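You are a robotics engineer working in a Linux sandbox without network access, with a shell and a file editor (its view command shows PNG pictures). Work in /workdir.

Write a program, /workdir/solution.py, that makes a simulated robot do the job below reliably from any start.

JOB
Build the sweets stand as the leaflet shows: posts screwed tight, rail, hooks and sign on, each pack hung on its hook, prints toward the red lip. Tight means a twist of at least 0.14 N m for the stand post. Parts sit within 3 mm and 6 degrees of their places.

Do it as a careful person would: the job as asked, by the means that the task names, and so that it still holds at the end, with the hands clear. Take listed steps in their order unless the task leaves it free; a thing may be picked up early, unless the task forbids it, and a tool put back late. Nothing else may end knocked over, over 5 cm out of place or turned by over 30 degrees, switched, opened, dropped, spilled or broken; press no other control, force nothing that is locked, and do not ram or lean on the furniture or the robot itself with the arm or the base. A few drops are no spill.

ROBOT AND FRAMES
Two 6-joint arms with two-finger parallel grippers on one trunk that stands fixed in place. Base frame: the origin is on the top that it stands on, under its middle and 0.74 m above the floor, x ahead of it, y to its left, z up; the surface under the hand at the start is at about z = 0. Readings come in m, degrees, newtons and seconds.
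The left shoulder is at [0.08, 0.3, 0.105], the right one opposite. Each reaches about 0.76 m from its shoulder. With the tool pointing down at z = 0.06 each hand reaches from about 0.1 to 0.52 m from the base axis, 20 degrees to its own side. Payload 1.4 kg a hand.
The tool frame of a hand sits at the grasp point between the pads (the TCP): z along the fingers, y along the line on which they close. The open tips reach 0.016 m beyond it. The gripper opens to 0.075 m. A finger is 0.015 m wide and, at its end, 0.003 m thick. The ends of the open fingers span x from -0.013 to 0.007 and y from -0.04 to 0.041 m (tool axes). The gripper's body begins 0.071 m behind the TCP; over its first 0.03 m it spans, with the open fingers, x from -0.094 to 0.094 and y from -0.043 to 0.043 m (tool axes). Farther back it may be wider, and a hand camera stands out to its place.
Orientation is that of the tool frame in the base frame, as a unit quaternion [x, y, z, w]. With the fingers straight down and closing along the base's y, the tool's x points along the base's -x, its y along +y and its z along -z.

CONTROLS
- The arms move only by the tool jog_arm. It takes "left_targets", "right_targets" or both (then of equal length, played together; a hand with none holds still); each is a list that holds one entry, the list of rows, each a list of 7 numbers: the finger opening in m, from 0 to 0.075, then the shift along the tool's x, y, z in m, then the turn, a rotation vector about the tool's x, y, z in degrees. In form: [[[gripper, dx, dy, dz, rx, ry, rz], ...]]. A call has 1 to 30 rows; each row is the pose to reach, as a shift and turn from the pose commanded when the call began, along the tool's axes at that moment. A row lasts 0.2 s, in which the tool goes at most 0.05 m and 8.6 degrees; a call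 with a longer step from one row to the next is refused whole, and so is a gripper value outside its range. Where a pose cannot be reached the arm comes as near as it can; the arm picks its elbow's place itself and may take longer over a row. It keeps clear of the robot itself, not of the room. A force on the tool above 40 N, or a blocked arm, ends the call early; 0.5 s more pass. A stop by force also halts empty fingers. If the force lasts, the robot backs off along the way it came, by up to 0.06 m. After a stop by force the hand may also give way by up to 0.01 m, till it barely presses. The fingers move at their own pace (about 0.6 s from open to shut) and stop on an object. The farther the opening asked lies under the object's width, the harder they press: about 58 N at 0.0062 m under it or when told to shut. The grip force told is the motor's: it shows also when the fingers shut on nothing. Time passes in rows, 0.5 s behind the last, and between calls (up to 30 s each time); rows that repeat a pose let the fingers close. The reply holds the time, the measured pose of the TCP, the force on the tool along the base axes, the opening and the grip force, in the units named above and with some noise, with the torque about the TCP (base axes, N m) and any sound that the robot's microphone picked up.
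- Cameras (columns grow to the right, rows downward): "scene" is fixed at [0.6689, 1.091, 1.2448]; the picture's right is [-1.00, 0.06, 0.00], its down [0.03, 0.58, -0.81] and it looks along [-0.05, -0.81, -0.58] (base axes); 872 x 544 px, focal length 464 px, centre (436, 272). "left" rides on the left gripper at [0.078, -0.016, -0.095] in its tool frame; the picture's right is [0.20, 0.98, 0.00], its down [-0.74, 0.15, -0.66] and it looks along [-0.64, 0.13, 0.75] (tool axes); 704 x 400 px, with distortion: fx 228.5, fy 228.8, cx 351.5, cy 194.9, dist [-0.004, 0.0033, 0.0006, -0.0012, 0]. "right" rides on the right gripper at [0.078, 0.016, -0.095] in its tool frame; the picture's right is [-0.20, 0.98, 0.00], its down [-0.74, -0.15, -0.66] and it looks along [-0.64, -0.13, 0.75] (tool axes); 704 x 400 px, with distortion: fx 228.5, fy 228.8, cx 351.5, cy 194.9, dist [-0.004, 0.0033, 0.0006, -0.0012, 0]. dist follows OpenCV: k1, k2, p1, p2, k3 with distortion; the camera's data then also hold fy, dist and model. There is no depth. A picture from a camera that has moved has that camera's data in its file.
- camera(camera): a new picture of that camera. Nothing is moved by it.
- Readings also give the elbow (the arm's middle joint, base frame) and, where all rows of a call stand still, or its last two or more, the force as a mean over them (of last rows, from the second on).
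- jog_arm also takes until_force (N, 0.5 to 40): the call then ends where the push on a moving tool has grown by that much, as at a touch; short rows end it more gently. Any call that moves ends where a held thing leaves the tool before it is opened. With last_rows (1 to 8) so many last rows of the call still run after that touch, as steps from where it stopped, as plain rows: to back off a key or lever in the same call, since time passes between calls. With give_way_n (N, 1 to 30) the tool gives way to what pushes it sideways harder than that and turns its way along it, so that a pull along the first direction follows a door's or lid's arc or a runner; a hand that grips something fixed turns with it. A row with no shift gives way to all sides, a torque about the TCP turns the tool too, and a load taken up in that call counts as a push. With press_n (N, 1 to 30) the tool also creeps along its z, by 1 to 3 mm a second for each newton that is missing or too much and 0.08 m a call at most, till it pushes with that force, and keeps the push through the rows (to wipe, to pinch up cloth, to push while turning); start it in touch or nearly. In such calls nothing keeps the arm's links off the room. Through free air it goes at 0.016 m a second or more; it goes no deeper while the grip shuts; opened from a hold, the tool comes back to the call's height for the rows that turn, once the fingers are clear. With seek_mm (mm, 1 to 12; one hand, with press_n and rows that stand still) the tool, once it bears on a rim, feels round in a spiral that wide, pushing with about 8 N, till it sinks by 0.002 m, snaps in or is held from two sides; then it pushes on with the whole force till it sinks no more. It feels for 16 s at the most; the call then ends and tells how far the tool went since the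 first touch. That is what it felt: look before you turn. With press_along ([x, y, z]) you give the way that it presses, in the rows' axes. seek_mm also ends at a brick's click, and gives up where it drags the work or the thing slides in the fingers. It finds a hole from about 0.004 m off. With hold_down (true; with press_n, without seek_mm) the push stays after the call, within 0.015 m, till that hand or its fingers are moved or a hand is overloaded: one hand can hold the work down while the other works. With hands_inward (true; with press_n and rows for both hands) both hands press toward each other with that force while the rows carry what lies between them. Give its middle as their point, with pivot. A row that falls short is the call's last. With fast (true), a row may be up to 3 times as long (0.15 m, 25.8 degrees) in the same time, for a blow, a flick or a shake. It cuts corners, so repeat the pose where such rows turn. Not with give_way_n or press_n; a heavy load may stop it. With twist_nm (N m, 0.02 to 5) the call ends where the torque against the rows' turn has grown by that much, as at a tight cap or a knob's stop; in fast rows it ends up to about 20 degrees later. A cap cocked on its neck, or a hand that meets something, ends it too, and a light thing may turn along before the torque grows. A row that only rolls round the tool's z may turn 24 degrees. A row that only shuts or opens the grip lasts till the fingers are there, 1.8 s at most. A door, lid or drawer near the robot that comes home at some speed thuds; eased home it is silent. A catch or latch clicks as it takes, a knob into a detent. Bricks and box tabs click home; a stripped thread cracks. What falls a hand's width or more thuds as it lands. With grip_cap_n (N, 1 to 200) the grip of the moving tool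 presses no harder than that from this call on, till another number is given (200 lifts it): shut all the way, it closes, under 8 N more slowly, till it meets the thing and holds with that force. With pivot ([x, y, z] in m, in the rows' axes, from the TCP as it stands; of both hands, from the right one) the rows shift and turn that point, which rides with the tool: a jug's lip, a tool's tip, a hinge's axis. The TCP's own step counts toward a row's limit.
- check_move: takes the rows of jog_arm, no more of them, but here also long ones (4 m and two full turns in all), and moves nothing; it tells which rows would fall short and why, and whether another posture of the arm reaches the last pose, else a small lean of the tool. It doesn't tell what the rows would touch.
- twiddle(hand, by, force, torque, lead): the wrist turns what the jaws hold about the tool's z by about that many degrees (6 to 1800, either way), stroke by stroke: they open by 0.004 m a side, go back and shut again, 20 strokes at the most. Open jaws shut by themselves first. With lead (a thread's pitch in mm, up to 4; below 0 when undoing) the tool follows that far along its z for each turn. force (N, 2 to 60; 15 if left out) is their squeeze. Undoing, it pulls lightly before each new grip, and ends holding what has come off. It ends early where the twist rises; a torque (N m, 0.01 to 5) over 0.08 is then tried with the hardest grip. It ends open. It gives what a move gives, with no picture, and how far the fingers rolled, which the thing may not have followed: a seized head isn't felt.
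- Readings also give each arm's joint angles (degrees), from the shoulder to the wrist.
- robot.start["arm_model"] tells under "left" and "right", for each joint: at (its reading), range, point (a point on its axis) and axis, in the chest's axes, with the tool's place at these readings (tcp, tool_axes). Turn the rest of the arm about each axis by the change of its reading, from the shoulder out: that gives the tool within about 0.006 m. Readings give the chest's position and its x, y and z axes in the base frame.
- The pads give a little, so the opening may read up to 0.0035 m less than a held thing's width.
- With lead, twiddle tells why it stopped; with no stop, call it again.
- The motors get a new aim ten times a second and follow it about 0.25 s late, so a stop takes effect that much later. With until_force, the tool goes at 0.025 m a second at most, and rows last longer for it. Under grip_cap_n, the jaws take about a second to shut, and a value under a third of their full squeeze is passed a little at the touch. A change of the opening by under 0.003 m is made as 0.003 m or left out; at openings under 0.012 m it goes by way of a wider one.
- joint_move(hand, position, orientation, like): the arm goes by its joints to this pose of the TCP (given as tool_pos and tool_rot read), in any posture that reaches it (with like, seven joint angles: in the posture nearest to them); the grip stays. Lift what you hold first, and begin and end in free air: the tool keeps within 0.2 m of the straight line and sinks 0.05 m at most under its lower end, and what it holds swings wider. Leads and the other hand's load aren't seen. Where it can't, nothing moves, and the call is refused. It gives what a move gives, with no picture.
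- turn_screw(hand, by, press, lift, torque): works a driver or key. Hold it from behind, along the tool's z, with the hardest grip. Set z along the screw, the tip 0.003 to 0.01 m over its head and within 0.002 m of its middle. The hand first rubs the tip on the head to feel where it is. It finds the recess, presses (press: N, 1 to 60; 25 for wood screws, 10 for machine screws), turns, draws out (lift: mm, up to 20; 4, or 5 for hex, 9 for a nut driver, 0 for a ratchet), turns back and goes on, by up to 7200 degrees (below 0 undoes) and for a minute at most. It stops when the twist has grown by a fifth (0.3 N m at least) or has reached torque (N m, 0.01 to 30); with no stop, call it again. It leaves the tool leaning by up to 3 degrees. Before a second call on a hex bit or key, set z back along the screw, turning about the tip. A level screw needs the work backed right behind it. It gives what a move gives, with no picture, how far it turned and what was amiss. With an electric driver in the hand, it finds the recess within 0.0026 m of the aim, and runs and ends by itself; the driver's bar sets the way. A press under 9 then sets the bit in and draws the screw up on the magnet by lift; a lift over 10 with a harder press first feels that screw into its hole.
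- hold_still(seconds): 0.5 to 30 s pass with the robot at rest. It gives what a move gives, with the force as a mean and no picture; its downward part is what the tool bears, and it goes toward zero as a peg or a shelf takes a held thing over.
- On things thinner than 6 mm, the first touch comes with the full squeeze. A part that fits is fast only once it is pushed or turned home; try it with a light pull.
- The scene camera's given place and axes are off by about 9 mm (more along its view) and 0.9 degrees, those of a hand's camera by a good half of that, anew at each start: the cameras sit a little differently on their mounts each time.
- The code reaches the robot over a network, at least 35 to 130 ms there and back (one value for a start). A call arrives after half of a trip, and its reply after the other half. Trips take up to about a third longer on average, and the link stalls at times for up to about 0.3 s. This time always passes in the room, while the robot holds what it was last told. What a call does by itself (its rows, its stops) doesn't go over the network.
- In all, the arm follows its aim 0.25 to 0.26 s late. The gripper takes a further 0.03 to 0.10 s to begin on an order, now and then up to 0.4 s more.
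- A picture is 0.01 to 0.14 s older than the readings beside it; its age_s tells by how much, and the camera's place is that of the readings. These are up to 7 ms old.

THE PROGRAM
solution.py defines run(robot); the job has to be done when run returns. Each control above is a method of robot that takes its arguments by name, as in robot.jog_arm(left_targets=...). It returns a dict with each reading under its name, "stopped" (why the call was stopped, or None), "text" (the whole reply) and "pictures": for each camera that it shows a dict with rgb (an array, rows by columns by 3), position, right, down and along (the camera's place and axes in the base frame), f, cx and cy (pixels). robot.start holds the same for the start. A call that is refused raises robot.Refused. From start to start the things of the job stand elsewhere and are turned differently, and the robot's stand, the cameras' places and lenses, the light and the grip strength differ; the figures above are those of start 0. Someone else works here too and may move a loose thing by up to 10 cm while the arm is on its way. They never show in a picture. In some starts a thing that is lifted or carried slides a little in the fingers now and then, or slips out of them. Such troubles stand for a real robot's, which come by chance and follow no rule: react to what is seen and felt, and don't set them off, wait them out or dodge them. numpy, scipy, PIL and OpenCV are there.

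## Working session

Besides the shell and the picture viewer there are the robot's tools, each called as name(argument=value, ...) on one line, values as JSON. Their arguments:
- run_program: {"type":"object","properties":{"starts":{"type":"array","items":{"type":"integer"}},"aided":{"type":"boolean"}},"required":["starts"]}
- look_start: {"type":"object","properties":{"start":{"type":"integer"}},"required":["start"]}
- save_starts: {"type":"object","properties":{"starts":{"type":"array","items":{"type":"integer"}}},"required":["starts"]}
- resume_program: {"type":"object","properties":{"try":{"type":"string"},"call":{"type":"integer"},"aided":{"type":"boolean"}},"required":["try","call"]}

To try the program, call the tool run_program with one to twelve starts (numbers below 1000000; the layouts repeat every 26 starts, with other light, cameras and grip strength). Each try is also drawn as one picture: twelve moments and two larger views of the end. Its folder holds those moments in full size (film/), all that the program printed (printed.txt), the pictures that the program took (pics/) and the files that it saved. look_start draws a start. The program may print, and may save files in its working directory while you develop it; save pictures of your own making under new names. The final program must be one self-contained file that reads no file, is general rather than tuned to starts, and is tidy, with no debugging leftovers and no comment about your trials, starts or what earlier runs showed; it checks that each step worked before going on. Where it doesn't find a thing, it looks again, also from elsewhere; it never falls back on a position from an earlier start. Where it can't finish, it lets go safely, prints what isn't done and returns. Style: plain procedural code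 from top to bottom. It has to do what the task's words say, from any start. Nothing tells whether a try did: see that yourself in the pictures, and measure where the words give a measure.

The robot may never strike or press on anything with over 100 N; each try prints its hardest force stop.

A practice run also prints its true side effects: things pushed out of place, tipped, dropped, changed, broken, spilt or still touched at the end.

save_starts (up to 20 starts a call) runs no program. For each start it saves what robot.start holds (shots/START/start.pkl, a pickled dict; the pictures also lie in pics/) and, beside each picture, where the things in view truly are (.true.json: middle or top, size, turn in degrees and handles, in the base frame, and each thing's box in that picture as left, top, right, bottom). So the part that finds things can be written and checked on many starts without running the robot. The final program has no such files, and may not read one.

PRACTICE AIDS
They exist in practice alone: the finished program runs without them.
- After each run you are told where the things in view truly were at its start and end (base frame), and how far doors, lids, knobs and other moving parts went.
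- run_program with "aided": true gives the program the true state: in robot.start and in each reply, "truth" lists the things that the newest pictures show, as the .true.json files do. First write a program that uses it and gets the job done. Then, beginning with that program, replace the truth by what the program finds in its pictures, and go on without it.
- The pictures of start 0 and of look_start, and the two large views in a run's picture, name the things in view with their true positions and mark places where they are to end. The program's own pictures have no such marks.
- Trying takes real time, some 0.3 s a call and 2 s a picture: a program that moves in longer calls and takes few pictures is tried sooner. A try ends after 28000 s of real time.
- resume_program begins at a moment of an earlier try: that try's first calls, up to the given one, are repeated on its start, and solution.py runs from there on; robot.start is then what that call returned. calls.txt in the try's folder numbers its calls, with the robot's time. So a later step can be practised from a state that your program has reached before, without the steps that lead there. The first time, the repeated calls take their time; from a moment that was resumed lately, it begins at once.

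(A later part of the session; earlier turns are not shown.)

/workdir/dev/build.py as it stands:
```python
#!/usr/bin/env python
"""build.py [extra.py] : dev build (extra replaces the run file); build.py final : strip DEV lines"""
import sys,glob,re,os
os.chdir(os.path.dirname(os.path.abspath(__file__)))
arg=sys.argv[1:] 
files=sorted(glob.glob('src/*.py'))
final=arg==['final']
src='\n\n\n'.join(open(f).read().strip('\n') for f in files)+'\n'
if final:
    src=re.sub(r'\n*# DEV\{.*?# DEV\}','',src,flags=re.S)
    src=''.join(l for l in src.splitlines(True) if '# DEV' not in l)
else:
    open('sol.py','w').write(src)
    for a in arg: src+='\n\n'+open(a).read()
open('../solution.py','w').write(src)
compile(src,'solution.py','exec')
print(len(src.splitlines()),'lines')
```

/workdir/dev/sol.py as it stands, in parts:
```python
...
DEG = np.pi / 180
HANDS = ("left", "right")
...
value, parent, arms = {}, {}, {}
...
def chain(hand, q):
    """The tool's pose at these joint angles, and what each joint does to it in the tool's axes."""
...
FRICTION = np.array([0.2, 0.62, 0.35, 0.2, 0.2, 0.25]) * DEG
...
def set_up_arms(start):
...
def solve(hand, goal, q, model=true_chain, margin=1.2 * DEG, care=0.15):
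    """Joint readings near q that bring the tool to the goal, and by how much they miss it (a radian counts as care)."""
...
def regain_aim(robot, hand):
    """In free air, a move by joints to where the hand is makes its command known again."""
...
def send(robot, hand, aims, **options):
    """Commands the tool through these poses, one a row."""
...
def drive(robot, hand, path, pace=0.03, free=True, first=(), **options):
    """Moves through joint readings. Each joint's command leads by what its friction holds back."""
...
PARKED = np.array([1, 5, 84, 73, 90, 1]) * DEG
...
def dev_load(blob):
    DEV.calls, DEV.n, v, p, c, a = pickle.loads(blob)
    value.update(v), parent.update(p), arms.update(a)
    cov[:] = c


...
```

```bash
cd /workdir/runs/031_start2; grep -n "" log.txt | sed -n '/\[24[0-9]\]/,/\[30[0-9]\]/p' | cut -c1-220 | head -70; sed -n 255,300p calls.txt | cut -c1-150; ls
```

```text
160:[247] o53 l fot:0.89/5 sin:0.64/1 red:1.00/0 ho1:0.94/3 ho2:0.97/2 ho3:1.00/5 ho4:0.95/1 | yel:0.24/0
161:[250] o54 l fot:0.98/0 sin:0.68/1 pur:1.00/1 red:1.00/1 ho1:0.98/1 ho2:1.00/0 ho3:1.00/2 ho4:1.00/1 |
162:[252] o55 l fot:0.91/0 sin:0.73/0 pur:1.00/0 red:1.00/1 ho1:0.94/0 ho2:1.00/0 ho3:1.00/2 ho4:1.00/2 |
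163:[257] grasp off (-0.0 0.2 -0.6 -0.0 0.0 -0.1)
164:[258] jog_arm {'grip_cap_n': 200} None {'time': 473.4}
165:[258] width 0.0168
166:[260] o56 l fot:0.96/0 sin:0.74/2 pur:1.00/2 po2:1.00/0 ho1:0.70/5 ho2:0.96/0 ho3:1.00/2 ho4:0.90/1 |
167:[260] inhand hook 1 (6.1 -0.3 28.1 -115.3 -113.9 22.5) [('display h', [0.279, 0.266, 0.058], 92.0, 0)]
168:[267] TROUBLE the left hand was held up on its way [('hook rail', [0.198, -0.034, 0.122], 90.0, 0), ('header si', [0.399, -0.035, 0.037], 91.0, 0), ('haw flake', [0.27, -0.28, 0.056], 94.0, 0), ('display h', [0.362, 
169:[267] CHECKPOINT trouble267
170:[271] o57 l fot:1.00/12 ral:1.00/1 sin:0.97/3 pur:0.98/1 yel:0.95/0 gre:0.90/0 red:0.96/1 po1:1.00/0 ho1:0.90/0 |
171:[271] inhand hook 1 (6.0 -0.2 27.9 -115.2 -113.7 22.6) [('display h', [0.229, -0.168, 0.198], 89.0, 7)]
172:[277] TROUBLE the left hand was held up on its way [('hook rail', [0.198, -0.034, 0.122], 90.0, 0), ('header si', [0.399, -0.035, 0.037], 91.0, 0), ('haw flake', [0.27, -0.28, 0.056], 94.0, 0), ('display h', [0.362, 
173:[277] CHECKPOINT trouble277
174:[281] o58 l fot:0.91/7 ral:1.00/1 sin:1.00/2 pur:0.98/0 yel:0.78/0 gre:0.95/0 red:0.98/0 po1:1.00/0 ho1:0.92/2 |
175:[281] inhand hook 1 (6.0 -0.2 27.7 -115.1 -113.5 22.9) [('display h', [0.233, -0.175, 0.179], 95.0, 6)]
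176:[287] TROUBLE the left hand was held up on its way [('hook rail', [0.198, -0.034, 0.122], 90.0, 0), ('header si', [0.399, -0.035, 0.037], 91.0, 0), ('haw flake', [0.27, -0.28, 0.056], 94.0, 0), ('display h', [0.362, 
177:[287] CHECKPOINT trouble287
178:[291] o59 l fot:0.95/7 ral:1.00/1 sin:0.93/3 pur:0.98/1 yel:0.83/0 gre:0.85/0 red:0.98/1 po1:0.86/1 ho1:0.96/0 |
179:[291] inhand hook 1 (5.9 -0.2 27.6 -115.0 -113.4 23.1) [('display h', [0.229, -0.164, 0.197], 95.0, 7)]
180:[297] TROUBLE the left hand was held up on its way [('hook rail', [0.198, -0.034, 0.122], 90.0, 0), ('header si', [0.399, -0.035, 0.037], 91.0, 0), ('haw flake', [0.27, -0.28, 0.056], 94.0, 0), ('display h', [0.362, 
181:[297] CHECKPOINT trouble297
182:[299] o60 l fot:1.00/1 ral:1.00/1 sin:1.00/3 pur:1.00/0 yel:0.95/0 gre:0.92/0 red:0.98/0 po1:1.00/0 ho1:0.92/0 |
183:[299] inhand hook 1 (5.9 -0.1 27.6 -115.0 -113.3 23.3) [('display h', [0.223, -0.146, 0.221], 90.0, 8)]
184:[302] o61 l fot:1.00/2 ral:0.98/1 sin:0.98/1 pur:0.97/0 yel:0.89/1 gre:0.97/1 red:0.97/0 ho1:0.94/0 |
255 470.1 s jog_arm
256 471.1 s jog_arm
257 472.2 s jog_arm
258 473.4 s jog_arm
259 475.1 s jog_arm
260 475.2 s camera
261 479.6 s jog_arm
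262 483.5 s jog_arm
263 484.5 s jog_arm
264 485.6 s jog_arm
265 486.6 s jog_arm
266 486.8 s camera
267 486.9 s camera
268 489.4 s jog_arm
269 490.9 s jog_arm
270 492.5 s jog_arm
271 492.7 s camera
272 494.2 s jog_arm
273 495.2 s jog_arm
274 496.3 s jog_arm
275 497.3 s jog_arm
276 497.5 s camera
277 497.6 s camera
278 500.2 s jog_arm
279 504.3 s jog_arm
280 508.1 s jog_arm
281 508.3 s camera
282 510.1 s jog_arm
283 511.4 s jog_arm
284 512.4 s jog_arm
285 513.4 s jog_arm
286 513.6 s camera
287 513.7 s camera
288 515.8 s jog_arm
289 517.1 s jog_arm
290 518.5 s jog_arm
291 518.7 s camera
292 520.4 s jog_arm
293 521.7 s jog_arm
294 522.7 s jog_arm
295 523.8 s jog_arm
296 523.9 s camera
297 524.0 s camera
298 526.5 s jog_arm
299 526.7 s camera
300 528.5 s jog_arm
calls.txt
cp_beforegreenpack.pkl
cp_beforepurplepack.pkl
cp_beforeredpack.pkl
cp_beforeyellowpack.pkl
cp_overrail.pkl
cp_oversign.pkl
cp_step0.pkl
cp_step1.pkl
cp_step10.pkl
cp_step11.pkl
cp_step2.pkl
cp_step3.pkl
cp_step4.pkl
cp_step5.pkl
cp_step6.pkl
cp_step7.pkl
cp_step8.pkl
cp_step9.pkl
cp_trouble267.pkl
cp_trouble277.pkl
cp_trouble287.pkl
cp_trouble297.pkl
cp_trouble324.pkl
cp_trouble345.pkl
cp_trouble415.pkl
cp_trouble454.pkl
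cp_trouble519.pkl
cp_trouble541.pkl
cp_trouble571.pkl
film
film.png
log.txt
o001.jpg
o002.jpg
o003.jpg
o004.jpg
o005.jpg
o006.jpg
o007.jpg
o008.jpg
o009.jpg
o010.jpg
o011.jpg
o012.jpg
o013.jpg
o014.jpg
o015.jpg
o016.jpg
o017.jpg
o018.jpg
o019.jpg
o020.jpg
o021.jpg
o022.jpg
o023.jpg
o024.jpg
o025.jpg
o026.jpg
o027.jpg
o028.jpg
o029.jpg
o030.jpg
o031.jpg
o032.jpg
o033.jpg
o034.jpg
o035.jpg
o036.jpg
o037.jpg
o038.jpg
o039.jpg
o040.jpg
o041.jpg
o042.jpg
o043.jpg
o044.jpg
o045.jpg
o046.jpg
o047.jpg
o048.jpg
o049.jpg
o050.jpg
o051.jpg
o052.jpg
o053.jpg
o054.jpg
o055.jpg
o056.jpg
o057.jpg
o058.jpg
o059.jpg
o060.jpg
o061.jpg
o062.jpg
o063.jpg
o064.jpg
o065.jpg
o066.jpg
o067.jpg
o068.jpg
o069.jpg
o070.jpg
o071.jpg
o072.jpg
o073.jpg
o074.jpg
o075.jpg
o076.jpg
o077.jpg
o078.jpg
o079.jpg
o080.jpg
o081.jpg
o082.jpg
o083.jpg
o084.jpg
o085.jpg
o086.jpg
o087.jpg
o088.jpg
o089.jpg
o090.jpg
o091.jpg
o092.jpg
o093.jpg
o094.jpg
o095.jpg
o096.jpg
o097.jpg
o098.jpg
o099.jpg
o100.jpg
o101.jpg
o102.jpg
o103.jpg
o104.jpg
o105.jpg
o106.jpg
o107.jpg
o108.jpg
o109.jpg
o110.jpg
o111.jpg
o112.jpg
o113.jpg
o114.jpg
o115.jpg
o116.jpg
o117.jpg
o118.jpg
o119.jpg
o120.jpg
o121.jpg
o122.jpg
o123.jpg
o124.jpg
o125.jpg
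o126.jpg
o127.jpg
o128.jpg
o129.jpg
o130.jpg
o131.jpg
o132.jpg
o133.jpg
o134.jpg
o135.jpg
o136.jpg
o137.jpg
o138.jpg
o139.jpg
o140.jpg
o141.jpg
o142.jpg
o143.jpg
o144.jpg
o145.jpg
o146.jpg
o147.jpg
o148.jpg
o149.jpg
o150.jpg
o151.jpg
o152.jpg
o153.jpg
o154.jpg
o155.jpg
o156.jpg
o157.jpg
pics
printed.txt
solution.py
```

```bash
cd /workdir/dev; cat > t1.py <<'E'
import sol, pickle, numpy as np
from sol import *
for tag in ("trouble267","trouble324","trouble345","trouble415","trouble454"):
    try: dev_load(open(f'/workdir/runs/031_start2/cp_{tag}.pkl','rb').read())
    except Exception as e: print(e); continue
    for h in HANDS:
        a=arms[h]
        print(tag,h,(a.q/DEG).round(1),'bias',(a.bias/DEG).round(1),a.aim_known,a.holds,'aimq',((solve(h,a.aim,a.q,chain,-0.1)[0]-a.q)/DEG).round(1))
print(arms['left'].low/DEG,arms['left'].high/DEG)
E
python t1.py
```

```text
trouble267 left [ 74.7  45.8  16.8  83.4  84.4 -17. ] bias [-0.2  0.7 -1.   3.  -0.  -0.1] True hook 1 aimq [-0.3  1.2 -1.1  4.6 -0.2  0. ]
trouble267 right [ 1.   5.4 83.8 73.  90.2  1. ] bias [ 0.   0.1 -0.2 -0.1  0.2  0. ] True None aimq [-0.2 -0.7  0.3 -0.3 -0.  -0.2]
trouble324 left [  6.4  -1.5  87.2  85.5  74.5 -85.4] bias [-0.   0.2 -0.3  2.  -0.1 -0.1] True None aimq [-0.2  0.7 -0.8  2.5 -0.3 -0.2]
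trouble324 right [ 1.   5.3 83.8 73.  90.2  1. ] bias [ 0.   0.1 -0.2 -0.1  0.2  0. ] True None aimq [-0.2 -0.7  0.3 -0.3 -0.  -0.2]
trouble345 left [  7.   -2.7  85.8  85.6  75.  -83.6] bias [-0.  -0.1 -0.1  2.1 -0.2  0.1] True hook 3 aimq [ 0.2  0.2 -0.5  2.4 -0.   0. ]
trouble345 right [ 1.   5.3 83.8 73.  90.2  1. ] bias [ 0.   0.1 -0.2 -0.1  0.2  0. ] True None aimq [-0.2 -0.7  0.3 -0.3 -0.  -0.2]
trouble415 left [ 22.5   2.   80.9  85.1  81.7 -68.5] bias [-0.1  0.1 -0.5  2.5 -0.1 -0.3] True hook 4 aimq [-0.3  0.5 -1.   2.9 -0.1 -0.6]
trouble415 right [ 1.   5.3 83.8 73.  90.2  1. ] bias [ 0.   0.1 -0.2 -0.1  0.2  0. ] True None aimq [-0.2 -0.7  0.3 -0.3 -0.  -0.2]
trouble454 left [ 1.2  4.8 83.8 73.3 89.9  1.1] bias [-0.3  0.  -0.6  0.4 -0.1  0.1] True None aimq [-0.2 -0.4 -0.1 -0.1  0.1  0.3]
trouble454 right [ 37.8  40.5  20.6  83.3  75.2 -51.3] bias [ 0.1  0.  -1.7  3.   0.  -0. ] True sign aimq [-0.1  0.9 -2.3  4.7 -0.2 -0.4]
[-148.  -88.    2.  -88.    2. -118.] [173. 118. 175.  88. 178. 118.]
```

```bash
cd /workdir/dev; cat > t1.py <<'E'
import sol, pickle, glob, numpy as np
from sol import *
for f in sorted(glob.glob('/workdir/runs/031_start*/cp_*.pkl')+glob.glob('/workdir/runs/028_start*/cp_*.pkl')):
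    dev_load(open(f,'rb').read())
    for h in HANDS:
        a=arms[h]
        if a.q[3]>80*DEG: print(f[14:],h,(a.q/DEG).round(1),'bias',(a.bias/DEG).round(1),'aim-q',((solve(h,a.aim,a.q,chain,-0.1)[0]-a.q)/DEG).round(1)[3],'zero',(value[h+' zero']/DEG).round(1))
E
python t1.py
```

```text
028_start1/cp_green.pkl right [ 52.6  10.   77.7  86.6  82.8 -36.2] bias [ 0.2 -0.5 -0.7  0.2  0.4  0.3] aim-q 0.6 zero [ 1.3  0.2 -0.2 -2.7  0.1 -0.6]
028_start1/cp_hook-39.pkl left [ 69.2  26.3  56.7  80.3  83.  -22.4] bias [ 0.1 -0.2  0.   0.   0.1  0.1] aim-q 0.3 zero [-0.8  1.1 -0.9  1.7  0.3  2.1]
028_start1/cp_hook39.pkl left [ 65.4  14.6  74.5  81.2  84.2 -25.9] bias [0. 0. 0. 0. 0. 0.] aim-q -0.1 zero [-0.9  1.1 -0.9  1.7  0.3  2.1]
028_start1/cp_oversign.pkl right [ 60.8   1.   84.1  80.9  80.3 -27.6] bias [ 0.5 -0.3 -0.9 -0.1  0.8  0.4] aim-q -0.1 zero [ 1.2  0.1 -0.2 -2.7  0.1 -0.6]
028_start1/cp_purple.pkl right [ 62.3  31.   50.1  80.5  79.  -25.2] bias [ 0.4 -0.2 -1.6  0.7  0.8  0.2] aim-q 1.3 zero [ 1.3  0.1 -0.3 -2.7  0.2 -0.6]
028_start1/cp_red.pkl right [ 42.6  -2.4  91.1  86.7  82.  -46.3] bias [ 0.2 -0.5 -0.7  0.3  0.3  0.3] aim-q 0.5 zero [ 1.4  0.2 -0.2 -2.8  0.1 -0.6]
028_start1/cp_sign.pkl right [ 60.4   1.7  75.   86.1  80.3 -27.7] bias [ 0.6 -0.1 -1.3  0.2  0.8  0.5] aim-q 0.8 zero [ 1.2  0.1 -0.2 -2.7  0.1 -0.6]
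028_start1/cp_yellow.pkl right [ 58.3  20.1  65.7  83.1  80.8 -30.2] bias [ 0.4 -0.3 -1.3  0.6  0.6  0.2] aim-q 1.1 zero [ 1.3  0.2 -0.3 -2.7  0.1 -0.6]
031_start2/cp_beforepurplepack.pkl right [ 63.5  40.6  40.3  82.9  81.5 -25.8] bias [ 0.  -0.5 -0.3  0.   0.   0. ] aim-q -0.3 zero [1.5 0.4 0.2 2.  1.2 0.4]
031_start2/cp_step1.pkl left [ 43.9 -11.6 104.4  81.7  89.8  72.1] bias [ 0.  -0.  -0.  -0.   0.   0.1] aim-q 0.4 zero [-1.3  0.2  0.8  5.1 -0.7  2.4]
031_start2/cp_step10.pkl right [ 62.6  24.   58.2  85.8  83.8 -27.1] bias [ 0.1 -0.2  0.1 -0.1  0.1  0.3] aim-q 0.1 zero [1.5 0.3 0.3 2.  1.2 0.4]
031_start2/cp_step11.pkl right [ 55.8   7.9  79.1  82.   82.5 -34.2] bias [ 0.1 -0.1  0.  -0.   0.2  0.2] aim-q 0.6 zero [1.5 0.3 0.3 2.  1.2 0.4]
031_start2/cp_step2.pkl right [ 53.2 -28.3 115.4  86.8  88.8 -98.1] bias [-0.   0.2  0.  -0.  -0.  -0. ] aim-q 0.2 zero [1.3 0.2 0.4 1.9 1.3 0.5]
031_start2/cp_step8.pkl right [ 64.6   3.5  76.4  82.9  81.3 -24.2] bias [ 0.1 -0.4  0.1 -0.3  0.1  0. ] aim-q 0.1 zero [1.5 0.4 0.2 2.  1.2 0.4]
031_start2/cp_step9.pkl right [ 66.2  37.1  36.3  87.2  82.3 -22.6] bias [ 0.1 -0.4 -0.1 -0.  -0.  -0. ] aim-q -0.1 zero [1.5 0.4 0.2 2.  1.2 0.4]
031_start2/cp_trouble267.pkl left [ 74.7  45.8  16.8  83.4  84.4 -17. ] bias [-0.2  0.7 -1.   3.  -0.  -0.1] aim-q 4.6 zero [-1.4  0.2  0.8  5.1 -0.7  2.4]
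031_start2/cp_trouble277.pkl left [ 74.6  44.4  22.   82.8  84.2 -17.1] bias [-0.2  3.  -3.   3.   0.   0. ] aim-q 4.0 zero [-1.3  0.4  0.5  5.4 -0.8  2.5]
031_start2/cp_trouble297.pkl left [ 74.5  46.8  13.8  85.   84.2 -17.2] bias [-0.1 -1.  -0.6  3.  -0.1 -0.1] aim-q 2.5 zero [-1.3  0.4  0.4  5.5 -0.8  2.5]
031_start2/cp_trouble324.pkl left [  6.4  -1.5  87.2  85.5  74.5 -85.4] bias [-0.   0.2 -0.3  2.  -0.1 -0.1] aim-q 2.5 zero [-1.3  0.5  0.4  5.5 -0.8  2.6]
031_start2/cp_trouble345.pkl left [  7.   -2.7  85.8  85.6  75.  -83.6] bias [-0.  -0.1 -0.1  2.1 -0.2  0.1] aim-q 2.4 zero [-1.3  0.5  0.4  5.5 -0.8  2.6]
031_start2/cp_trouble415.pkl left [ 22.5   2.   80.9  85.1  81.7 -68.5] bias [-0.1  0.1 -0.5  2.5 -0.1 -0.3] aim-q 2.9 zero [-1.4  0.6  0.4  5.4 -0.7  2.7]
031_start2/cp_trouble454.pkl right [ 37.8  40.5  20.6  83.3  75.2 -51.3] bias [ 0.1  0.  -1.7  3.   0.  -0. ] aim-q 4.7 zero [1.5 0.3 0.3 1.8 1.2 0.5]
031_start2/cp_trouble519.pkl right [ 61.3  44.1  33.2  86.1  81.4 -27.7] bias [-0.  -0.  -0.7  0.4  0.1 -0.1] aim-q 1.3 zero [1.6 0.3 0.2 2.  1.3 0.4]
031_start2/cp_trouble541.pkl right [ 61.4  44.9  32.6  86.5  81.3 -27.9] bias [-0.  -0.2  0.3 -0.   0.1 -0. ] aim-q 0.4 zero [1.5 0.4 0.2 2.  1.3 0.4]
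031_start2/cp_trouble571.pkl right [ 61.6  44.7  32.5  86.8  81.4 -27.5] bias [-0.  -0.6  1.2 -0.5  0.   0.1] aim-q -0.3 zero [1.5 0.4 0.2 2.  1.2 0.4]
031_start3/cp_step1.pkl left [ 37.5  -7.4 102.4  86.8  87.2  65.6] bias [-0. -0. -0. -0. -0. -0.] aim-q 0.2 zero [ 1.7  0.4 -0.  -2.3  2.4  3.3]
031_start3/cp_step10.pkl right [ 61.8  24.1  58.3  86.8  83.6 -30. ] bias [-0.  -0.2 -0.1 -0.   0.2 -0. ] aim-q 0.2 zero [-1.   0.4 -0.2  1.2  0.9  2.2]
031_start3/cp_step11.pkl right [53.7  0.5 76.5 86.8 97.3 36.8] bias [-0.2 -0.   0.2 -0.2  0.1 -0.2] aim-q -0.0 zero [-0.9  0.4 -0.2  1.2  0.9  2.2]
031_start3/cp_step2.pkl right [  52.   -27.8  115.8   86.7   89.2 -100.7] bias [-0.   0.1 -0.   0.   0.   0. ] aim-q 0.3 zero [-1.   0.4 -0.3  1.3  1.   2.3]
031_start3/cp_step5.pkl left [ 67.2  26.1  58.9  82.4  81.  -25.5] bias [-0.1 -0.1 -0.2  0.1 -0.1 -0. ] aim-q 0.7 zero [ 1.7  0.6 -0.1 -2.4  2.4  3.4]
031_start3/cp_step7.pkl left [ 56.7  -0.8  92.7  82.2  81.6 -36.5] bias [-0.  -0.2  0.2 -0.  -0.1 -0. ] aim-q 0.4 zero [ 1.8  0.5  0.  -2.4  2.4  3.4]
031_start3/cp_step8.pkl right [ 63.9   3.9  76.2  83.8  81.5 -27.1] bias [-0.  -0.3 -0.  -0.3  0.1  0. ] aim-q 0.0 zero [-1.   0.5 -0.3  1.3  0.9  2.2]
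031_start3/cp_step9.pkl right [ 64.5  34.1  43.2  82.5  80.  -26.2] bias [ 0.  -0.2 -0.  -0.2 -0.  -0. ] aim-q 0.4 zero [-0.9  0.5 -0.3  1.3  1.   2.2]
```

```bash
cd /workdir/dev; cat > e1.py <<'E'
def run(robot):
    set_up_arms(robot.start)
    for hand in HANDS:
        drive(robot, hand, [PARKED])
        regain_aim(robot, hand)
    def show(hand, r):
        a = arms[hand]
        print(hand, (a.q/DEG).round(1), 'bias', (a.bias/DEG).round(1), 'aimq', (solve(hand,a.aim,a.q,chain,-0.1)[0]/DEG).round(1), [l for l in r['text'].split('\n') if not l.startswith(('left','right','chest','time'))])
    for hand, q in (("right", [37.8,40.5,18.6,86.8,75.2,-51.3]), ("right", [37.8,10.5,80.6,86.8,75.2,-51.3]), ("left", [6.4,-1.5,87.2,86.8,74.5,-85.4])):
        for i in range(4):
            show(hand, drive(robot, hand, [np.array(q)*DEG]))
        arms[hand].aim_known = False
        regain_aim(robot, hand)
        show(hand, dict(text=''))
E
./build.py e1.py
```

```text
1634 lines
```

run_program(starts=[2], aided=true)

```text
start 2: the program ran to its end; ended at 27 s after 19 calls; force stops 0; side effects: none; picture: runs/032_start2/film.png
truly, at the start (base frame, m): hook rail middle [0.325, -0.034, 0.016], turned 89.0 degrees; header sign middle [0.4, -0.034, 0.037], turned 91.0 degrees; display hook middle [0.362, 0.211, 0.028], turned 90.0 degrees; haw flakes pack middle [0.27, -0.279, 0.056], turned 94.0 degrees; display hook middle [0.362, 0.266, 0.028], turned 90.0 degrees; mint drops pack middle [0.355, -0.369, 0.056], turned 87.0 degrees; ginger candy pack middle [0.27, -0.369, 0.056], turned 92.0 degrees; display hook middle [0.277, 0.266, 0.028], turned 90.0 degrees; plum candy pack middle [0.355, -0.279, 0.056], turned 85.0 degrees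; stand post middle [0.17, -0.279, 0.072], turned 89.0 degrees; stand post middle [0.17, 0.211, 0.072], turned 90.0 degrees; hook block middle [0.293, 0.238, 0.017], turned 90.0 degrees; spice box middle [0.355, 0.517, 0.035], turned 87.0 degrees; sesame paste jar middle [0.235, 0.52, 0.033], turned 94.0 degrees; sweets stand board middle [0.285, -0.034, 0.004], turned 90.0 degrees; stand foot middle [0.225, -0.034, 0.019], turned 90.0 degrees
truly, at the end (base frame, m): hook rail middle [0.325, -0.034, 0.016], turned 89.0 degrees; header sign middle [0.4, -0.034, 0.037], turned 91.0 degrees; display hook middle [0.362, 0.211, 0.028], turned 90.0 degrees; haw flakes pack middle [0.27, -0.279, 0.056], turned 94.0 degrees; display hook middle [0.362, 0.266, 0.028], turned 90.0 degrees; mint drops pack middle [0.355, -0.369, 0.056], turned 87.0 degrees; display hook middle [0.277, 0.211, 0.028], turned 90.0 degrees; ginger candy pack middle [0.27, -0.369, 0.056], turned 92.0 degrees; display hook middle [0.277, 0.266, 0.028], turned 90.0 degrees; plum candy pack middle [0.355, -0.279, 0.056], turned 85.0 degrees; stand post middle [0.17, -0.279, 0.072], turned 89.0 degrees; stand post middle [0.17, 0.211, 0.072], turned 90.0 degrees; sweets stand board middle [0.285, -0.034, 0.004], turned 90.0 degrees; hook block middle [0.293, 0.238, 0.017], turned 90.0 degrees; stand foot middle [0.225, -0.034, 0.019], turned 90.0 degrees; spice box middle [0.355, 0.517, 0.035], turned 87.0 degrees
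right [ 38.2  36.2  27.3  82.5  75.6 -51. ] bias [-0.1  3.  -3.   3.  -0.1 -0.1] aimq [ 38.   41.1  18.3  87.   75.  -51.5] []
right [ 37.8  42.2  19.1  83.8  75.2 -51.3] bias [-0.1  1.6 -3.   3.  -0.1 -0.1] aimq [ 37.5  44.1  15.3  88.   74.9 -51.6] []
right [ 38.   43.3  13.8  86.7  75.3 -51.3] bias [-0.2 -0.6  0.9  1.5 -0.1 -0.1] aimq [ 37.9  41.5  15.2  88.   75.1 -51.4] []
right [ 37.6  39.7  20.4  84.1  75.  -51.4] bias [-0.1 -0.3 -0.6  3.  -0.  -0.1] aimq [ 37.4  39.3  19.8  88.   74.9 -51.4] []
right [ 37.6  39.2  21.9  83.1  75.  -51.4] bias [0. 0. 0. 0. 0. 0.] aimq [ 37.6  39.7  20.4  84.1  75.  -51.4] ['']
right [ 38.   10.6  80.3  87.3  75.1 -51.3] bias [-0.1 -0.   0.1 -0.1  0.  -0. ] aimq [ 38.    9.9  81.   87.   75.4 -51. ] []
right [ 37.8  10.5  80.7  86.7  75.2 -51.1] bias [-0.1 -0.   0.1 -0.1  0.  -0. ] aimq [ 37.5   9.9  81.   86.5  75.4 -51.3] []
right [ 37.8  10.5  80.6  86.9  75.2 -51.6] bias [-0.1 -0.   0.1 -0.1  0.   0.1] aimq [ 37.7  10.5  80.3  86.9  75.2 -51.6] []
right [ 37.9  10.5  80.6  86.6  75.1 -51.3] bias [-0.1 -0.   0.1 -0.1  0.   0.1] aimq [ 37.7  10.5  80.7  86.5  75.2 -51. ] []
right [ 37.9  10.5  80.6  86.6  75.2 -51.2] bias [0. 0. 0. 0. 0. 0.] aimq [ 37.9  10.5  80.6  86.6  75.1 -51.3] ['']
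left [  6.3  -1.5  87.3  85.4  74.6 -85.3] bias [ 0. -0. -0.  1. -0. -0.] aimq [  6.6  -2.1  87.5  87.   74.3 -85.7] []
left [  6.4  -1.6  87.4  85.5  74.3 -85.7] bias [ 0.  -0.  -0.1  1.9  0.   0. ] aimq [  6.6  -1.5  86.8  88.   74.3 -85.7] []
left [  6.3  -1.5  87.5  85.5  74.4 -85.4] bias [ 0.   0.  -0.2  2.   0.   0.1] aimq [  6.4  -0.9  86.8  88.   74.7 -85.1] []
left [  6.6  -1.5  87.1  85.5  74.7 -85.3] bias [-0.   0.  -0.2  2.1 -0.   0.1] aimq [  6.6  -1.5  86.7  88.   74.7 -85.3] []
left [  6.5  -1.5  87.1  85.1  74.7 -85.3] bias [0. 0. 0. 0. 0. 0.] aimq [  6.6  -1.5  87.1  85.5  74.7 -85.3] ['']
```

```bash
cd /workdir/runs/031_start2; awk -F'[][]' '$2>=486 && $2<=600' log.txt | cut -c1-250
```

```text
[488] grasp off (-0.6 -0.1 -0.3 0.1 0.0 -0.0)
[489] jog_arm {'grip_cap_n': 20} None {'time': 758.3}
[489] width 0.0024
[491] o99 r fot:0.92/0 ral:1.00/1 sin:1.00/1 pur:1.00/2 red:0.88/1 po1:0.94/0 po2:1.00/0 ho1:0.94/2 ho2:1.00/1 ho3:0.96/0 |
[491] inhand purple pack (38.5 0.3 80.4 118.9 -118.6 -16.4) [('plum cand', [0.355, -0.28, 0.087], 85.0, 0)]
[495] o100 r fot:0.73/5 ral:1.00/0 sin:0.98/4 pur:0.72/5 po2:0.97/1 ho4:0.96/0 |
[495] inhand purple pack (38.7 0.5 80.8 118.9 -118.5 -16.4) [('display h', [0.225, 0.083, 0.132], 89.0, 0), ('plum cand', [0.28, 0.083, 0.109], 90.0, 1)]
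[496] off [[-0.7, 0.3, -1.4]] (-0.9 0.2 -1.4 -0.0 0.1 -0.1)
[497] off [[1.4, -0.7, 0.8]] (1.6 -0.7 0.8 -0.0 -0.2 -0.1)
[498] off [[-1.1, 0.2, 1.5]] (-1.3 0.4 1.5 0.1 0.1 0.1)
[499] off [[1.3, -0.8, 0.9]] (1.4 -0.7 0.9 0.0 -0.1 0.0)
[500] off [[-0.8, 0.9, -2.1]] (-1.0 0.6 -2.1 -0.2 0.1 0.2)
[501] o101 r fot:1.00/4 ral:0.97/0 sin:1.00/5 pur:0.71/3 po2:0.97/0 ho4:0.91/0 |
[501] inhand purple pack (38.7 0.5 81.2 119.0 -118.6 -16.3) [('display h', [0.225, 0.083, 0.132], 89.0, 0), ('plum cand', [0.265, 0.084, 0.105], 90.0, 1)]
[501] off [[0.1, 0.2, -3.1]] (-0.0 -0.2 -3.1 -0.3 0.1 0.1)
[502] off [[0.6, 0.2, 3.2]] (0.9 0.6 3.2 0.3 -0.2 -0.2)
[503] off [[0.0, 0.3, -1.4]] (0.1 0.1 -1.4 -0.1 -0.0 0.1)
[504] off [[0.9, -0.1, -0.8]] (0.5 -0.0 -0.8 0.0 0.2 -0.3)
[505] o102 r fot:1.00/6 ral:0.72/2 sin:1.00/7 pur:0.81/3 po2:0.91/6 ho4:0.94/2 |
[505] inhand purple pack (38.7 0.5 81.7 119.0 -118.7 -16.2) [('display h', [0.225, 0.083, 0.132], 89.0, 0), ('plum cand', [0.264, 0.084, 0.107], 90.0, 1)]
[505] off [[-0.5, 0.0, -1.3]] (-1.0 0.2 -1.3 0.2 0.3 -0.1)
[506] off [[-0.5, 0.8, 1.3]] (-0.6 1.2 1.3 0.3 0.0 0.2)
[507] off [[1.4, -1.1, 0.8]] (1.7 -1.1 0.8 -0.1 -0.2 -0.3)
[508] off [[-0.2, 0.2, -0.4]] (-0.4 0.2 -0.4 0.0 0.1 0.4)
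[509] o103 r fot:1.00/3 ral:1.00/0 sin:1.00/3 pur:0.80/5 po2:0.94/0 ho4:1.00/0 |
[509] inhand purple pack (38.7 0.5 82.4 119.2 -118.8 -15.9) [('display h', [0.225, 0.083, 0.132], 89.0, 0), ('plum cand', [0.265, 0.084, 0.109], 90.0, 1)]
[509] off [[0.3, -0.1, -0.7]] (0.3 0.3 -0.7 0.3 0.0 0.3)
[510] off [[0.1, -0.1, -0.8]] (-0.2 0.2 -0.8 0.2 0.1 -0.1)
[511] o104 r fot:0.67/3 ral:0.88/2 sin:0.95/6 pur:0.82/2 po2:1.00/3 ho4:0.96/4 |
[511] inhand purple pack (38.6 0.5 82.9 119.3 -118.9 -15.7) [('display h', [0.225, 0.083, 0.132], 89.0, 0), ('plum cand', [0.265, 0.083, 0.108], 90.0, 1)]
[511] off [[0.4, -0.1, -1.4]] (0.2 0.4 -1.4 0.4 0.1 -0.1)
[512] off [[0.4, -0.2, -1.7]] (0.7 -0.1 -1.7 0.1 -0.2 -0.0)
[513] off [[0.5, 0.1, 0.7]] (0.3 0.2 0.7 0.1 0.1 -0.0)
[514] o105 r fot:1.00/2 ral:0.97/0 sin:0.98/3 pur:0.95/2 po2:0.91/2 ho4:0.89/0 |
[514] inhand purple pack (38.6 0.5 83.4 119.3 -118.9 -15.7) [('display h', [0.225, 0.083, 0.132], 89.0, 0), ('plum cand', [0.264, 0.084, 0.111], 90.0, 1)]
[514] off [[0.2, 0.3, 0.9]] (-0.0 0.5 0.9 0.2 0.2 0.0)
[514] CHECKPOINT beforepurple pack
[515] ease 21.58604655318094 [[23.3, -0.0, 2.1]] [3.1 4.4 1.7]
[516] ease 15.586046553180939 [[21.8, 0.9, 3.2]] [4.  5.2 2.1]
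[517] ease 43.586046553180935 [[43.2, -0.1, 9.5]] [-4.  -3.5 -3.1]
[519] TROUBLE the rod did not go through the purple pack [('hook rail', [0.198, -0.034, 0.122], 90.0, 0), ('header si', [0.197, -0.034, 0.159], 90.0, 0), ('display h', [0.225, 0.083, 0.132], 90.0, 0), ('haw flake', [0.27, -0.28, 0.056], 94.0, 0), ('d
[519] CHECKPOINT trouble519
[521] o106 r fot:1.00/1 ral:0.97/0 sin:1.00/1 pur:1.00/2 po2:0.93/0 ho4:0.96/1 |
[521] inhand purple pack (38.4 0.5 83.9 119.4 -119.1 -15.4) [('display h', [0.225, 0.083, 0.132], 90.0, 0), ('plum cand', [0.28, 0.084, 0.142], 89.0, 5)]
[527] o107 r fot:0.87/1 ral:1.00/0 sin:1.00/1 pur:1.00/1 po2:0.97/1 ho4:0.96/2 |
[527] inhand purple pack (38.4 0.5 84.2 119.5 -119.1 -15.3) [('display h', [0.225, 0.083, 0.132], 90.0, 0), ('plum cand', [0.282, 0.086, 0.115], 90.0, 1)]
[528] off [[-1.1, -2.4, 0.9]] (-1.4 -2.9 0.9 -0.4 0.3 0.0)
[529] off [[-0.3, -0.8, 2.5]] (-0.5 -0.9 2.5 -0.0 0.1 0.1)
[530] off [[1.4, -1.5, -1.1]] (1.6 -2.2 -1.1 -0.4 -0.1 -0.3)
[531] off [[0.6, 1.1, 1.8]] (0.7 2.0 1.8 0.6 -0.1 0.2)
[532] off [[0.1, 0.4, 0.5]] (0.0 0.4 0.5 0.1 0.0 -0.1)
[533] o108 r fot:1.00/2 ral:0.94/0 sin:0.98/0 pur:0.95/0 po2:0.93/1 ho4:1.00/3 |
[533] inhand purple pack (38.3 0.5 84.4 119.5 -119.1 -15.3) [('display h', [0.225, 0.083, 0.132], 90.0, 0), ('plum cand', [0.266, 0.083, 0.112], 90.0, 0)]
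[533] off [[0.9, -0.2, 0.1]] (0.8 -0.1 0.1 0.1 0.0 -0.1)
[534] off [[0.0, -0.4, 0.9]] (0.2 -0.6 0.9 -0.2 -0.1 0.2)
[535] off [[0.9, -0.3, -0.8]] (0.7 -0.4 -0.8 -0.1 0.2 -0.1)
[536] o109 r fot:1.00/1 ral:0.94/0 sin:0.98/2 pur:0.97/0 po2:0.93/1 ho4:0.98/0 |
[536] inhand purple pack (38.3 0.5 84.6 119.5 -119.1 -15.3) [('display h', [0.225, 0.083, 0.132], 90.0, 0), ('plum cand', [0.264, 0.084, 0.11], 90.0, 0)]
[536] off [[0.5, -0.1, -1.0]] (0.2 -0.3 -1.0 -0.1 0.2 -0.1)
[536] CHECKPOINT beforepurple pack
[537] ease 21.58604655318094 [[23.0, -0.6, -0.5]] [3.4 4.8 1.4]
[538] ease 15.586046553180939 [[22.0, -0.4, 0.1]] [4.1 3.7 1.8]
[539] ease 43.586046553180935 [[43.4, -0.0, 5.1]] [-3.  -4.2 -3.4]
[541] TROUBLE the rod did not go through the purple pack [('hook rail', [0.197, -0.034, 0.122], 90.0, 0), ('header si', [0.197, -0.034, 0.159], 90.0, 0), ('display h', [0.224, 0.083, 0.132], 90.0, 0), ('haw flake', [0.27, -0.28, 0.056], 94.0, 0), ('d
[541] CHECKPOINT trouble541
[543] o110 r fot:0.97/2 ral:1.00/1 sin:0.98/1 pur:0.99/0 po2:0.94/3 ho4:1.00/2 |
[543] inhand purple pack (38.2 0.5 84.7 119.5 -119.1 -15.2) [('display h', [0.224, 0.083, 0.132], 90.0, 0), ('plum cand', [0.279, 0.08, 0.136], 90.0, 3)]
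[546] o111 r fot:0.97/7 ral:1.00/1 sin:1.00/2 pur:1.00/0 po2:1.00/0 ho4:1.00/2 |
[546] inhand purple pack (38.2 0.5 84.8 119.5 -119.1 -15.3) [('display h', [0.224, 0.083, 0.132], 90.0, 0), ('plum cand', [0.281, 0.083, 0.115], 90.0, 1)]
[547] off [[-1.3, -1.9, -2.5]] (-1.7 -2.6 -2.5 -0.5 0.3 0.2)
[548] off [[1.2, -0.6, 3.1]] (1.1 -0.3 3.1 0.2 0.0 -0.1)
[549] off [[-0.1, 0.2, -1.3]] (0.1 0.0 -1.3 -0.1 -0.2 0.0)
[550] off [[1.0, -0.5, -0.4]] (1.2 -0.7 -0.4 -0.1 -0.1 -0.1)
[551] o112 r fot:1.00/1 ral:0.97/0 sin:0.98/1 pur:0.97/0 po2:1.00/2 ho4:0.96/1 |
[551] inhand purple pack (38.1 0.5 84.9 119.5 -119.1 -15.2) [('display h', [0.224, 0.083, 0.132], 90.0, 0), ('plum cand', [0.265, 0.083, 0.111], 90.0, 0)]
[551] off [[1.1, -0.6, -0.6]] (1.2 -0.7 -0.6 -0.1 -0.1 -0.1)
[552] off [[-0.6, 0.7, 1.7]] (-0.8 1.1 1.7 0.3 0.1 -0.1)
[553] off [[0.1, -0.9, -1.0]] (-0.1 -1.5 -1.0 -0.4 0.1 -0.0)
[554] off [[-0.8, -0.5, -0.9]] (-0.9 -0.9 -0.9 -0.3 0.1 -0.1)
[555] off [[0.8, -0.9, -0.3]] (0.8 -1.2 -0.3 -0.2 -0.0 -0.2)
[556] off [[-0.9, 0.5, -1.1]] (-0.8 0.2 -1.1 -0.2 -0.1 0.1)
[557] o113 r fot:1.00/5 ral:0.92/2 sin:1.00/1 pur:0.95/0 po2:0.94/0 ho4:0.92/4 |
[557] inhand purple pack (38.2 0.4 85.0 119.5 -119.1 -15.2) [('display h', [0.224, 0.083, 0.132], 90.0, 0), ('plum cand', [0.263, 0.083, 0.11], 90.0, 0)]
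[557] off [[0.2, -0.1, -1.6]] (0.3 -0.5 -1.6 -0.3 -0.0 -0.1)
[558] off [[1.0, 0.7, 5.5]] (1.7 1.9 5.5 0.8 -0.5 0.0)
[559] off [[-0.2, -0.3, -4.1]] (-0.7 -1.3 -4.1 -0.7 0.3 -0.0)
[560] off [[1.6, 0.5, 2.2]] (1.7 1.0 2.2 0.4 -0.1 -0.2)
[561] off [[-0.1, 0.1, -1.1]] (-0.4 -0.1 -1.1 -0.2 0.2 0.1)
[562] off [[0.4, -0.7, -1.9]] (0.0 -1.0 -1.9 -0.2 0.3 -0.2)
[563] o114 r fot:1.00/1 ral:0.92/0 sin:0.98/2 pur:0.94/0 po2:0.94/3 ho4:0.94/0 |
[563] inhand purple pack (38.1 0.4 85.0 119.5 -119.1 -15.3) [('display h', [0.224, 0.083, 0.132], 90.0, 0), ('plum cand', [0.263, 0.083, 0.109], 90.0, 1)]
[563] off [[0.1, -0.7, -2.1]] (-0.4 -1.1 -2.1 -0.3 0.3 -0.1)
[564] off [[0.3, 0.2, 1.1]] (0.6 0.2 1.1 0.0 -0.2 0.1)
[565] o115 r fot:1.00/2 ral:0.94/1 sin:1.00/2 pur:0.97/0 po2:0.94/0 ho4:0.98/4 |
[565] inhand purple pack (38.1 0.4 85.1 119.5 -119.1 -15.3) [('display h', [0.224, 0.083, 0.132], 90.0, 0), ('plum cand', [0.264, 0.083, 0.112], 90.0, 0)]
[565] off [[0.7, -0.0, 0.7]] (1.0 -0.1 0.7 -0.0 -0.2 0.1)
[565] CHECKPOINT beforepurple pack
[566] ease 21.58604655318094 [[19.9, -1.5, -0.3]] [-0.6 -1.3 -0.8]
[567] ease 15.586046553180939 [[15.2, -1.8, -1.9]] [ 1.5  3.4 -0.1]
[568] o116 r fot:1.00/1 ral:0.92/0 sin:1.00/1 pur:0.86/1 po2:0.84/0 | ho4:0.42/5
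[568] inhand purple pack (38.2 0.4 85.0 119.5 -119.0 -15.4) [('display h', [0.225, 0.082, 0.131], 88.0, 3), ('plum cand', [0.252, 0.081, 0.105], 90.0, 1)]
[569] ease 43.586046553180935 [[42.0, -0.0, 6.5]] [-2.5 -3.5 -1.4]
[571] TROUBLE the rod did not go through the purple pack [('hook rail', [0.197, -0.034, 0.122], 90.0, 0), ('header si', [0.197, -0.034, 0.159], 90.0, 0), ('display h', [0.225, 0.082, 0.132], 88.0, 0), ('haw flake', [0.27, -0.28, 0.056], 94.0, 0), ('d
[571] CHECKPOINT trouble571
[574] o117 r fot:0.78/1 ral:0.97/0 sin:1.00/1 pur:0.99/0 po2:0.91/1 ho4:0.85/4 |
[574] inhand purple pack (38.1 0.4 85.1 119.5 -119.0 -15.3) [('display h', [0.225, 0.082, 0.132], 88.0, 0), ('plum cand', [0.275, 0.077, 0.139], 90.0, 3)]
[576] o118 r fot:0.66/3 ral:1.00/0 sin:1.00/0 pur:1.00/0 po2:0.95/4 ho4:0.78/3 |
[576] inhand purple pack (38.1 0.4 85.2 119.5 -119.0 -15.4) [('display h', [0.225, 0.082, 0.132], 88.0, 0), ('plum cand', [0.279, 0.084, 0.113], 90.0, 1)]
[577] off [[-0.3, 0.0, -0.0]] (-0.1 0.1 -0.0 0.0 -0.2 -0.1)
[578] o119 r fot:1.00/4 ral:0.91/1 sin:0.98/0 pur:0.95/0 po2:0.94/1 ho4:0.90/7 |
[578] inhand purple pack (38.1 0.4 85.2 119.4 -118.9 -15.4) [('display h', [0.225, 0.082, 0.132], 88.0, 0), ('plum cand', [0.265, 0.083, 0.112], 90.0, 0)]
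[578] off [[0.8, -0.2, -0.3]] (1.1 -0.2 -0.3 -0.1 -0.2 -0.2)
[579] off [[-0.4, 0.9, 0.2]] (-0.5 1.3 0.2 0.3 0.1 0.3)
[580] off [[0.8, 0.8, 1.3]] (1.2 1.1 1.3 0.2 -0.3 -0.1)
[581] off [[0.7, 0.8, 4.1]] (1.2 1.3 4.1 0.4 -0.3 0.2)
[582] off [[-0.8, -1.2, -0.7]] (-1.2 -1.8 -0.7 -0.4 0.3 -0.1)
[583] off [[-0.6, -1.2, -3.1]] (-0.6 -2.3 -3.1 -0.8 0.0 -0.1)
[584] o120 r fot:1.00/1 ral:0.97/0 sin:1.00/2 pur:0.96/0 po2:0.94/2 ho4:0.85/5 |
[584] inhand purple pack (38.1 0.4 85.2 119.4 -118.9 -15.5) [('display h', [0.225, 0.082, 0.132], 88.0, 0), ('plum cand', [0.262, 0.081, 0.109], 90.0, 1)]
[584] off [[-0.8, -1.3, -3.0]] (-0.9 -2.6 -3.0 -0.9 0.1 -0.1)
[585] off [[1.0, 1.2, 1.7]] (1.1 2.1 1.7 0.6 -0.1 0.1)
[586] off [[-2.5, -2.1, -4.7]] (-3.4 -3.7 -4.6 -1.1 0.6 -0.1)
[587] off [[1.1, 0.0, -1.3]] (1.4 0.2 -1.3 0.1 -0.3 -0.2)
[588] off [[-0.7, 0.6, 1.3]] (-0.5 0.5 1.3 -0.0 -0.2 0.4)
[589] off [[0.2, -1.4, -1.2]] (-0.4 -1.6 -1.2 -0.2 0.4 0.1)
[590] o121 r fot:1.00/3 ral:1.00/0 sin:1.00/3 pur:0.95/0 po2:0.94/2 ho4:0.79/0 |
[590] inhand purple pack (38.1 0.3 85.3 119.4 -118.9 -15.5) [('display h', [0.224, 0.082, 0.132], 88.0, 0), ('plum cand', [0.262, 0.082, 0.11], 90.0, 0)]
[590] off [[-0.8, -1.0, -1.7]] (-1.5 -1.4 -1.6 -0.3 0.5 0.2)
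[591] off [[0.2, 1.3, 3.9]] (0.8 2.1 3.9 0.5 -0.5 0.1)
[592] off [[0.5, -2.0, -5.2]] (-0.3 -2.9 -5.2 -0.6 0.5 -0.1)
[593] off [[0.6, 0.5, 2.6]] (1.2 0.9 2.6 0.3 -0.4 0.0)
[594] off [[0.9, -1.3, -5.1]] (0.3 -1.9 -5.1 -0.4 0.4 -0.1)
[595] off [[1.1, 1.5, 5.7]] (2.0 2.7 5.7 0.9 -0.7 0.1)
[596] o122 r fot:1.00/9 ral:0.92/2 sin:0.98/4 pur:0.97/0 po2:0.94/1 ho4:0.73/3 |
[596] inhand purple pack (38.1 0.3 85.3 119.4 -118.9 -15.5) [('display h', [0.224, 0.082, 0.132], 88.0, 0), ('plum cand', [0.265, 0.083, 0.116], 90.0, 1)]
[596] off [[2.1, 0.4, 4.6]] (2.9 1.2 4.6 0.5 -0.6 -0.1)
[597] off [[-0.6, 0.7, -0.9]] (-0.7 0.6 -0.9 -0.1 0.1 -0.1)
[598] o123 r fot:1.00/4 ral:0.89/1 sin:1.00/0 pur:0.97/0 po2:0.94/0 ho4:0.76/2 |
[598] inhand purple pack (38.1 0.3 85.4 119.4 -118.9 -15.6) [('display h', [0.224, 0.082, 0.132], 88.0, 0), ('plum cand', [0.263, 0.084, 0.112], 90.0, 0)]
[598] off [[-0.0, 0.9, -0.5]] (-0.1 0.8 -0.5 -0.1 0.0 -0.1)
[598] CHECKPOINT beforepurple pack
[599] ease 21.58604655318094 [[20.8, -1.1, 5.1]] [3.2 4.6 1.5]
[600] ease 15.586046553180939 [[14.8, -0.5, 4.2]] [2.4 3.2 1.4]
```

```bash
cd /workdir/dev
cat > e1.py <<'E'
def run(robot):
    set_up_arms(robot.start)
    for hand in HANDS:
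        drive(robot, hand, [PARKED])
        regain_aim(robot, hand)
    rng = np.random.default_rng(1)
    data = []
    hand = "right"
    for q0 in ([61.3, 38, 33.2, 80, 81.4, -27.7], [61.3, 28, 45, 80, 81.4, -27.7], [55, 2, 80, 80, 82.5, -34]):
        q0 = np.array(q0) * DEG
        drive(robot, hand, [q0])
        arms[hand].aim_known = False
        regain_aim(robot, hand)
        a = arms[hand]
        q0 = a.q.copy()
        for i in range(36):
            c = q0 + rng.choice([-1, 1], 6) * (FRICTION + rng.uniform(0, 0.5, 6) * DEG)
            before = a.q.copy()
            aim = chain(hand, c)[0]
            n = 2 if i % 3 else 5
            send(robot, hand, [aim] * n)
            data.append((q0, before, c, a.q.copy(), n))
    pickle.dump(data, open("data.pkl", "wb"))
E
./build.py e1.py
```

```text
1643 lines
```

run_program(starts=[2,3], aided=true)

```text
start 2: the program ran to its end; ended at 148 s after 118 calls; force stops 0; side effects: none; picture: runs/033_start2/film.png
truly, at the start (base frame, m): hook rail middle [0.325, -0.034, 0.016], turned 89.0 degrees; header sign middle [0.4, -0.034, 0.037], turned 91.0 degrees; display hook middle [0.362, 0.211, 0.028], turned 90.0 degrees; haw flakes pack middle [0.27, -0.279, 0.056], turned 94.0 degrees; display hook middle [0.362, 0.266, 0.028], turned 90.0 degrees; mint drops pack middle [0.355, -0.369, 0.056], turned 87.0 degrees; ginger candy pack middle [0.27, -0.369, 0.056], turned 92.0 degrees; display hook middle [0.277, 0.266, 0.028], turned 90.0 degrees; plum candy pack middle [0.355, -0.279, 0.056], turned 85.0 degrees; stand post middle [0.17, -0.279, 0.072], turned 89.0 degrees; stand post middle [0.17, 0.211, 0.072], turned 90.0 degrees; hook block middle [0.293, 0.238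, 0.017], turned 90.0 degrees; spice box middle [0.355, 0.517, 0.035], turned 87.0 degrees; sesame paste jar middle [0.235, 0.52, 0.033], turned 94.0 degrees; sweets stand board middle [0.285, -0.034, 0.004], turned 90.0 degrees; stand foot middle [0.225, -0.034, 0.019], turned 90.0 degrees
truly, at the end (base frame, m): hook rail middle [0.325, -0.034, 0.016], turned 89.0 degrees; header sign middle [0.4, -0.034, 0.037], turned 91.0 degrees; display hook middle [0.362, 0.211, 0.028], turned 90.0 degrees; haw flakes pack middle [0.27, -0.279, 0.056], turned 94.0 degrees; display hook middle [0.362, 0.266, 0.028], turned 90.0 degrees; mint drops pack middle [0.355, -0.369, 0.056], turned 87.0 degrees; display hook middle [0.277, 0.211, 0.028], turned 90.0 degrees; ginger candy pack middle [0.27, -0.369, 0.056], turned 92.0 degrees; display hook middle [0.277, 0.266, 0.028], turned 90.0 degrees; plum candy pack middle [0.355, -0.279, 0.056], turned 85.0 degrees; stand post middle [0.17, -0.279, 0.072], turned 89.0 degrees; stand post middle [0.17, 0.211, 0.072], turned 90.0 degrees; hook block middle [0.293, 0.238, 0.017], turned 90.0 degrees; stand foot middle [0.225, -0.034, 0.019], turned 90.0 degrees; sweets stand board middle [0.285, -0.034, 0.004], turned 90.0 degrees; spice box middle [0.355, 0.517, 0.035], turned 87.0 degrees

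start 3: the program ran to its end; ended at 141 s after 118 calls; force stops 0; side effects: none; picture: runs/033_start3/film.png
truly, at the start (base frame, m): hook rail middle [0.325, -0.034, 0.016], turned 89.0 degrees; header sign middle [0.4, -0.034, 0.037], turned 91.0 degrees; display hook middle [0.362, 0.211, 0.028], turned 90.0 degrees; haw flakes pack middle [0.27, -0.279, 0.056], turned 94.0 degrees; display hook middle [0.362, 0.266, 0.028], turned 90.0 degrees; mint drops pack middle [0.355, -0.369, 0.056], turned 87.0 degrees; display hook middle [0.277, 0.211, 0.028], turned 90.0 degrees; ginger candy pack middle [0.27, -0.369, 0.056], turned 92.0 degrees; display hook middle [0.277, 0.266, 0.028], turned 90.0 degrees; plum candy pack middle [0.355, -0.279, 0.056], turned 85.0 degrees; stand post middle [0.17, -0.279, 0.072], turned 90.0 degrees; stand post middle [0.17, 0.211, 0.072], turned 90.0 degrees; hook block middle [0.293, 0.238, 0.017], turned 90.0 degrees; spice box middle [0.355, 0.517, 0.035], turned 87.0 degrees; sesame paste jar middle [0.235, 0.52, 0.033], turned 94.0 degrees; sweets stand board middle [0.285, -0.034, 0.004], turned 90.0 degrees
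truly, at the end (base frame, m): hook rail middle [0.325, -0.034, 0.016], turned 89.0 degrees; header sign middle [0.4, -0.034, 0.037], turned 91.0 degrees; display hook middle [0.362, 0.211, 0.028], turned 90.0 degrees; haw flakes pack middle [0.27, -0.279, 0.056], turned 94.0 degrees; display hook middle [0.362, 0.266, 0.028], turned 90.0 degrees; mint drops pack middle [0.355, -0.369, 0.056], turned 87.0 degrees; display hook middle [0.277, 0.211, 0.028], turned 90.0 degrees; ginger candy pack middle [0.27, -0.369, 0.056], turned 92.0 degrees; display hook middle [0.277, 0.266, 0.028], turned 90.0 degrees; plum candy pack middle [0.355, -0.279, 0.056], turned 85.0 degrees; stand post middle [0.17, -0.279, 0.072], turned 90.0 degrees; stand post middle [0.17, 0.211, 0.072], turned 90.0 degrees; hook block middle [0.293, 0.238, 0.017], turned 90.0 degrees; stand foot middle [0.225, -0.034, 0.019], turned 90.0 degrees; sweets stand board middle [0.285, -0.034, 0.004], turned 90.0 degrees; spice box middle [0.355, 0.517, 0.035], turned 87.0 degrees
```

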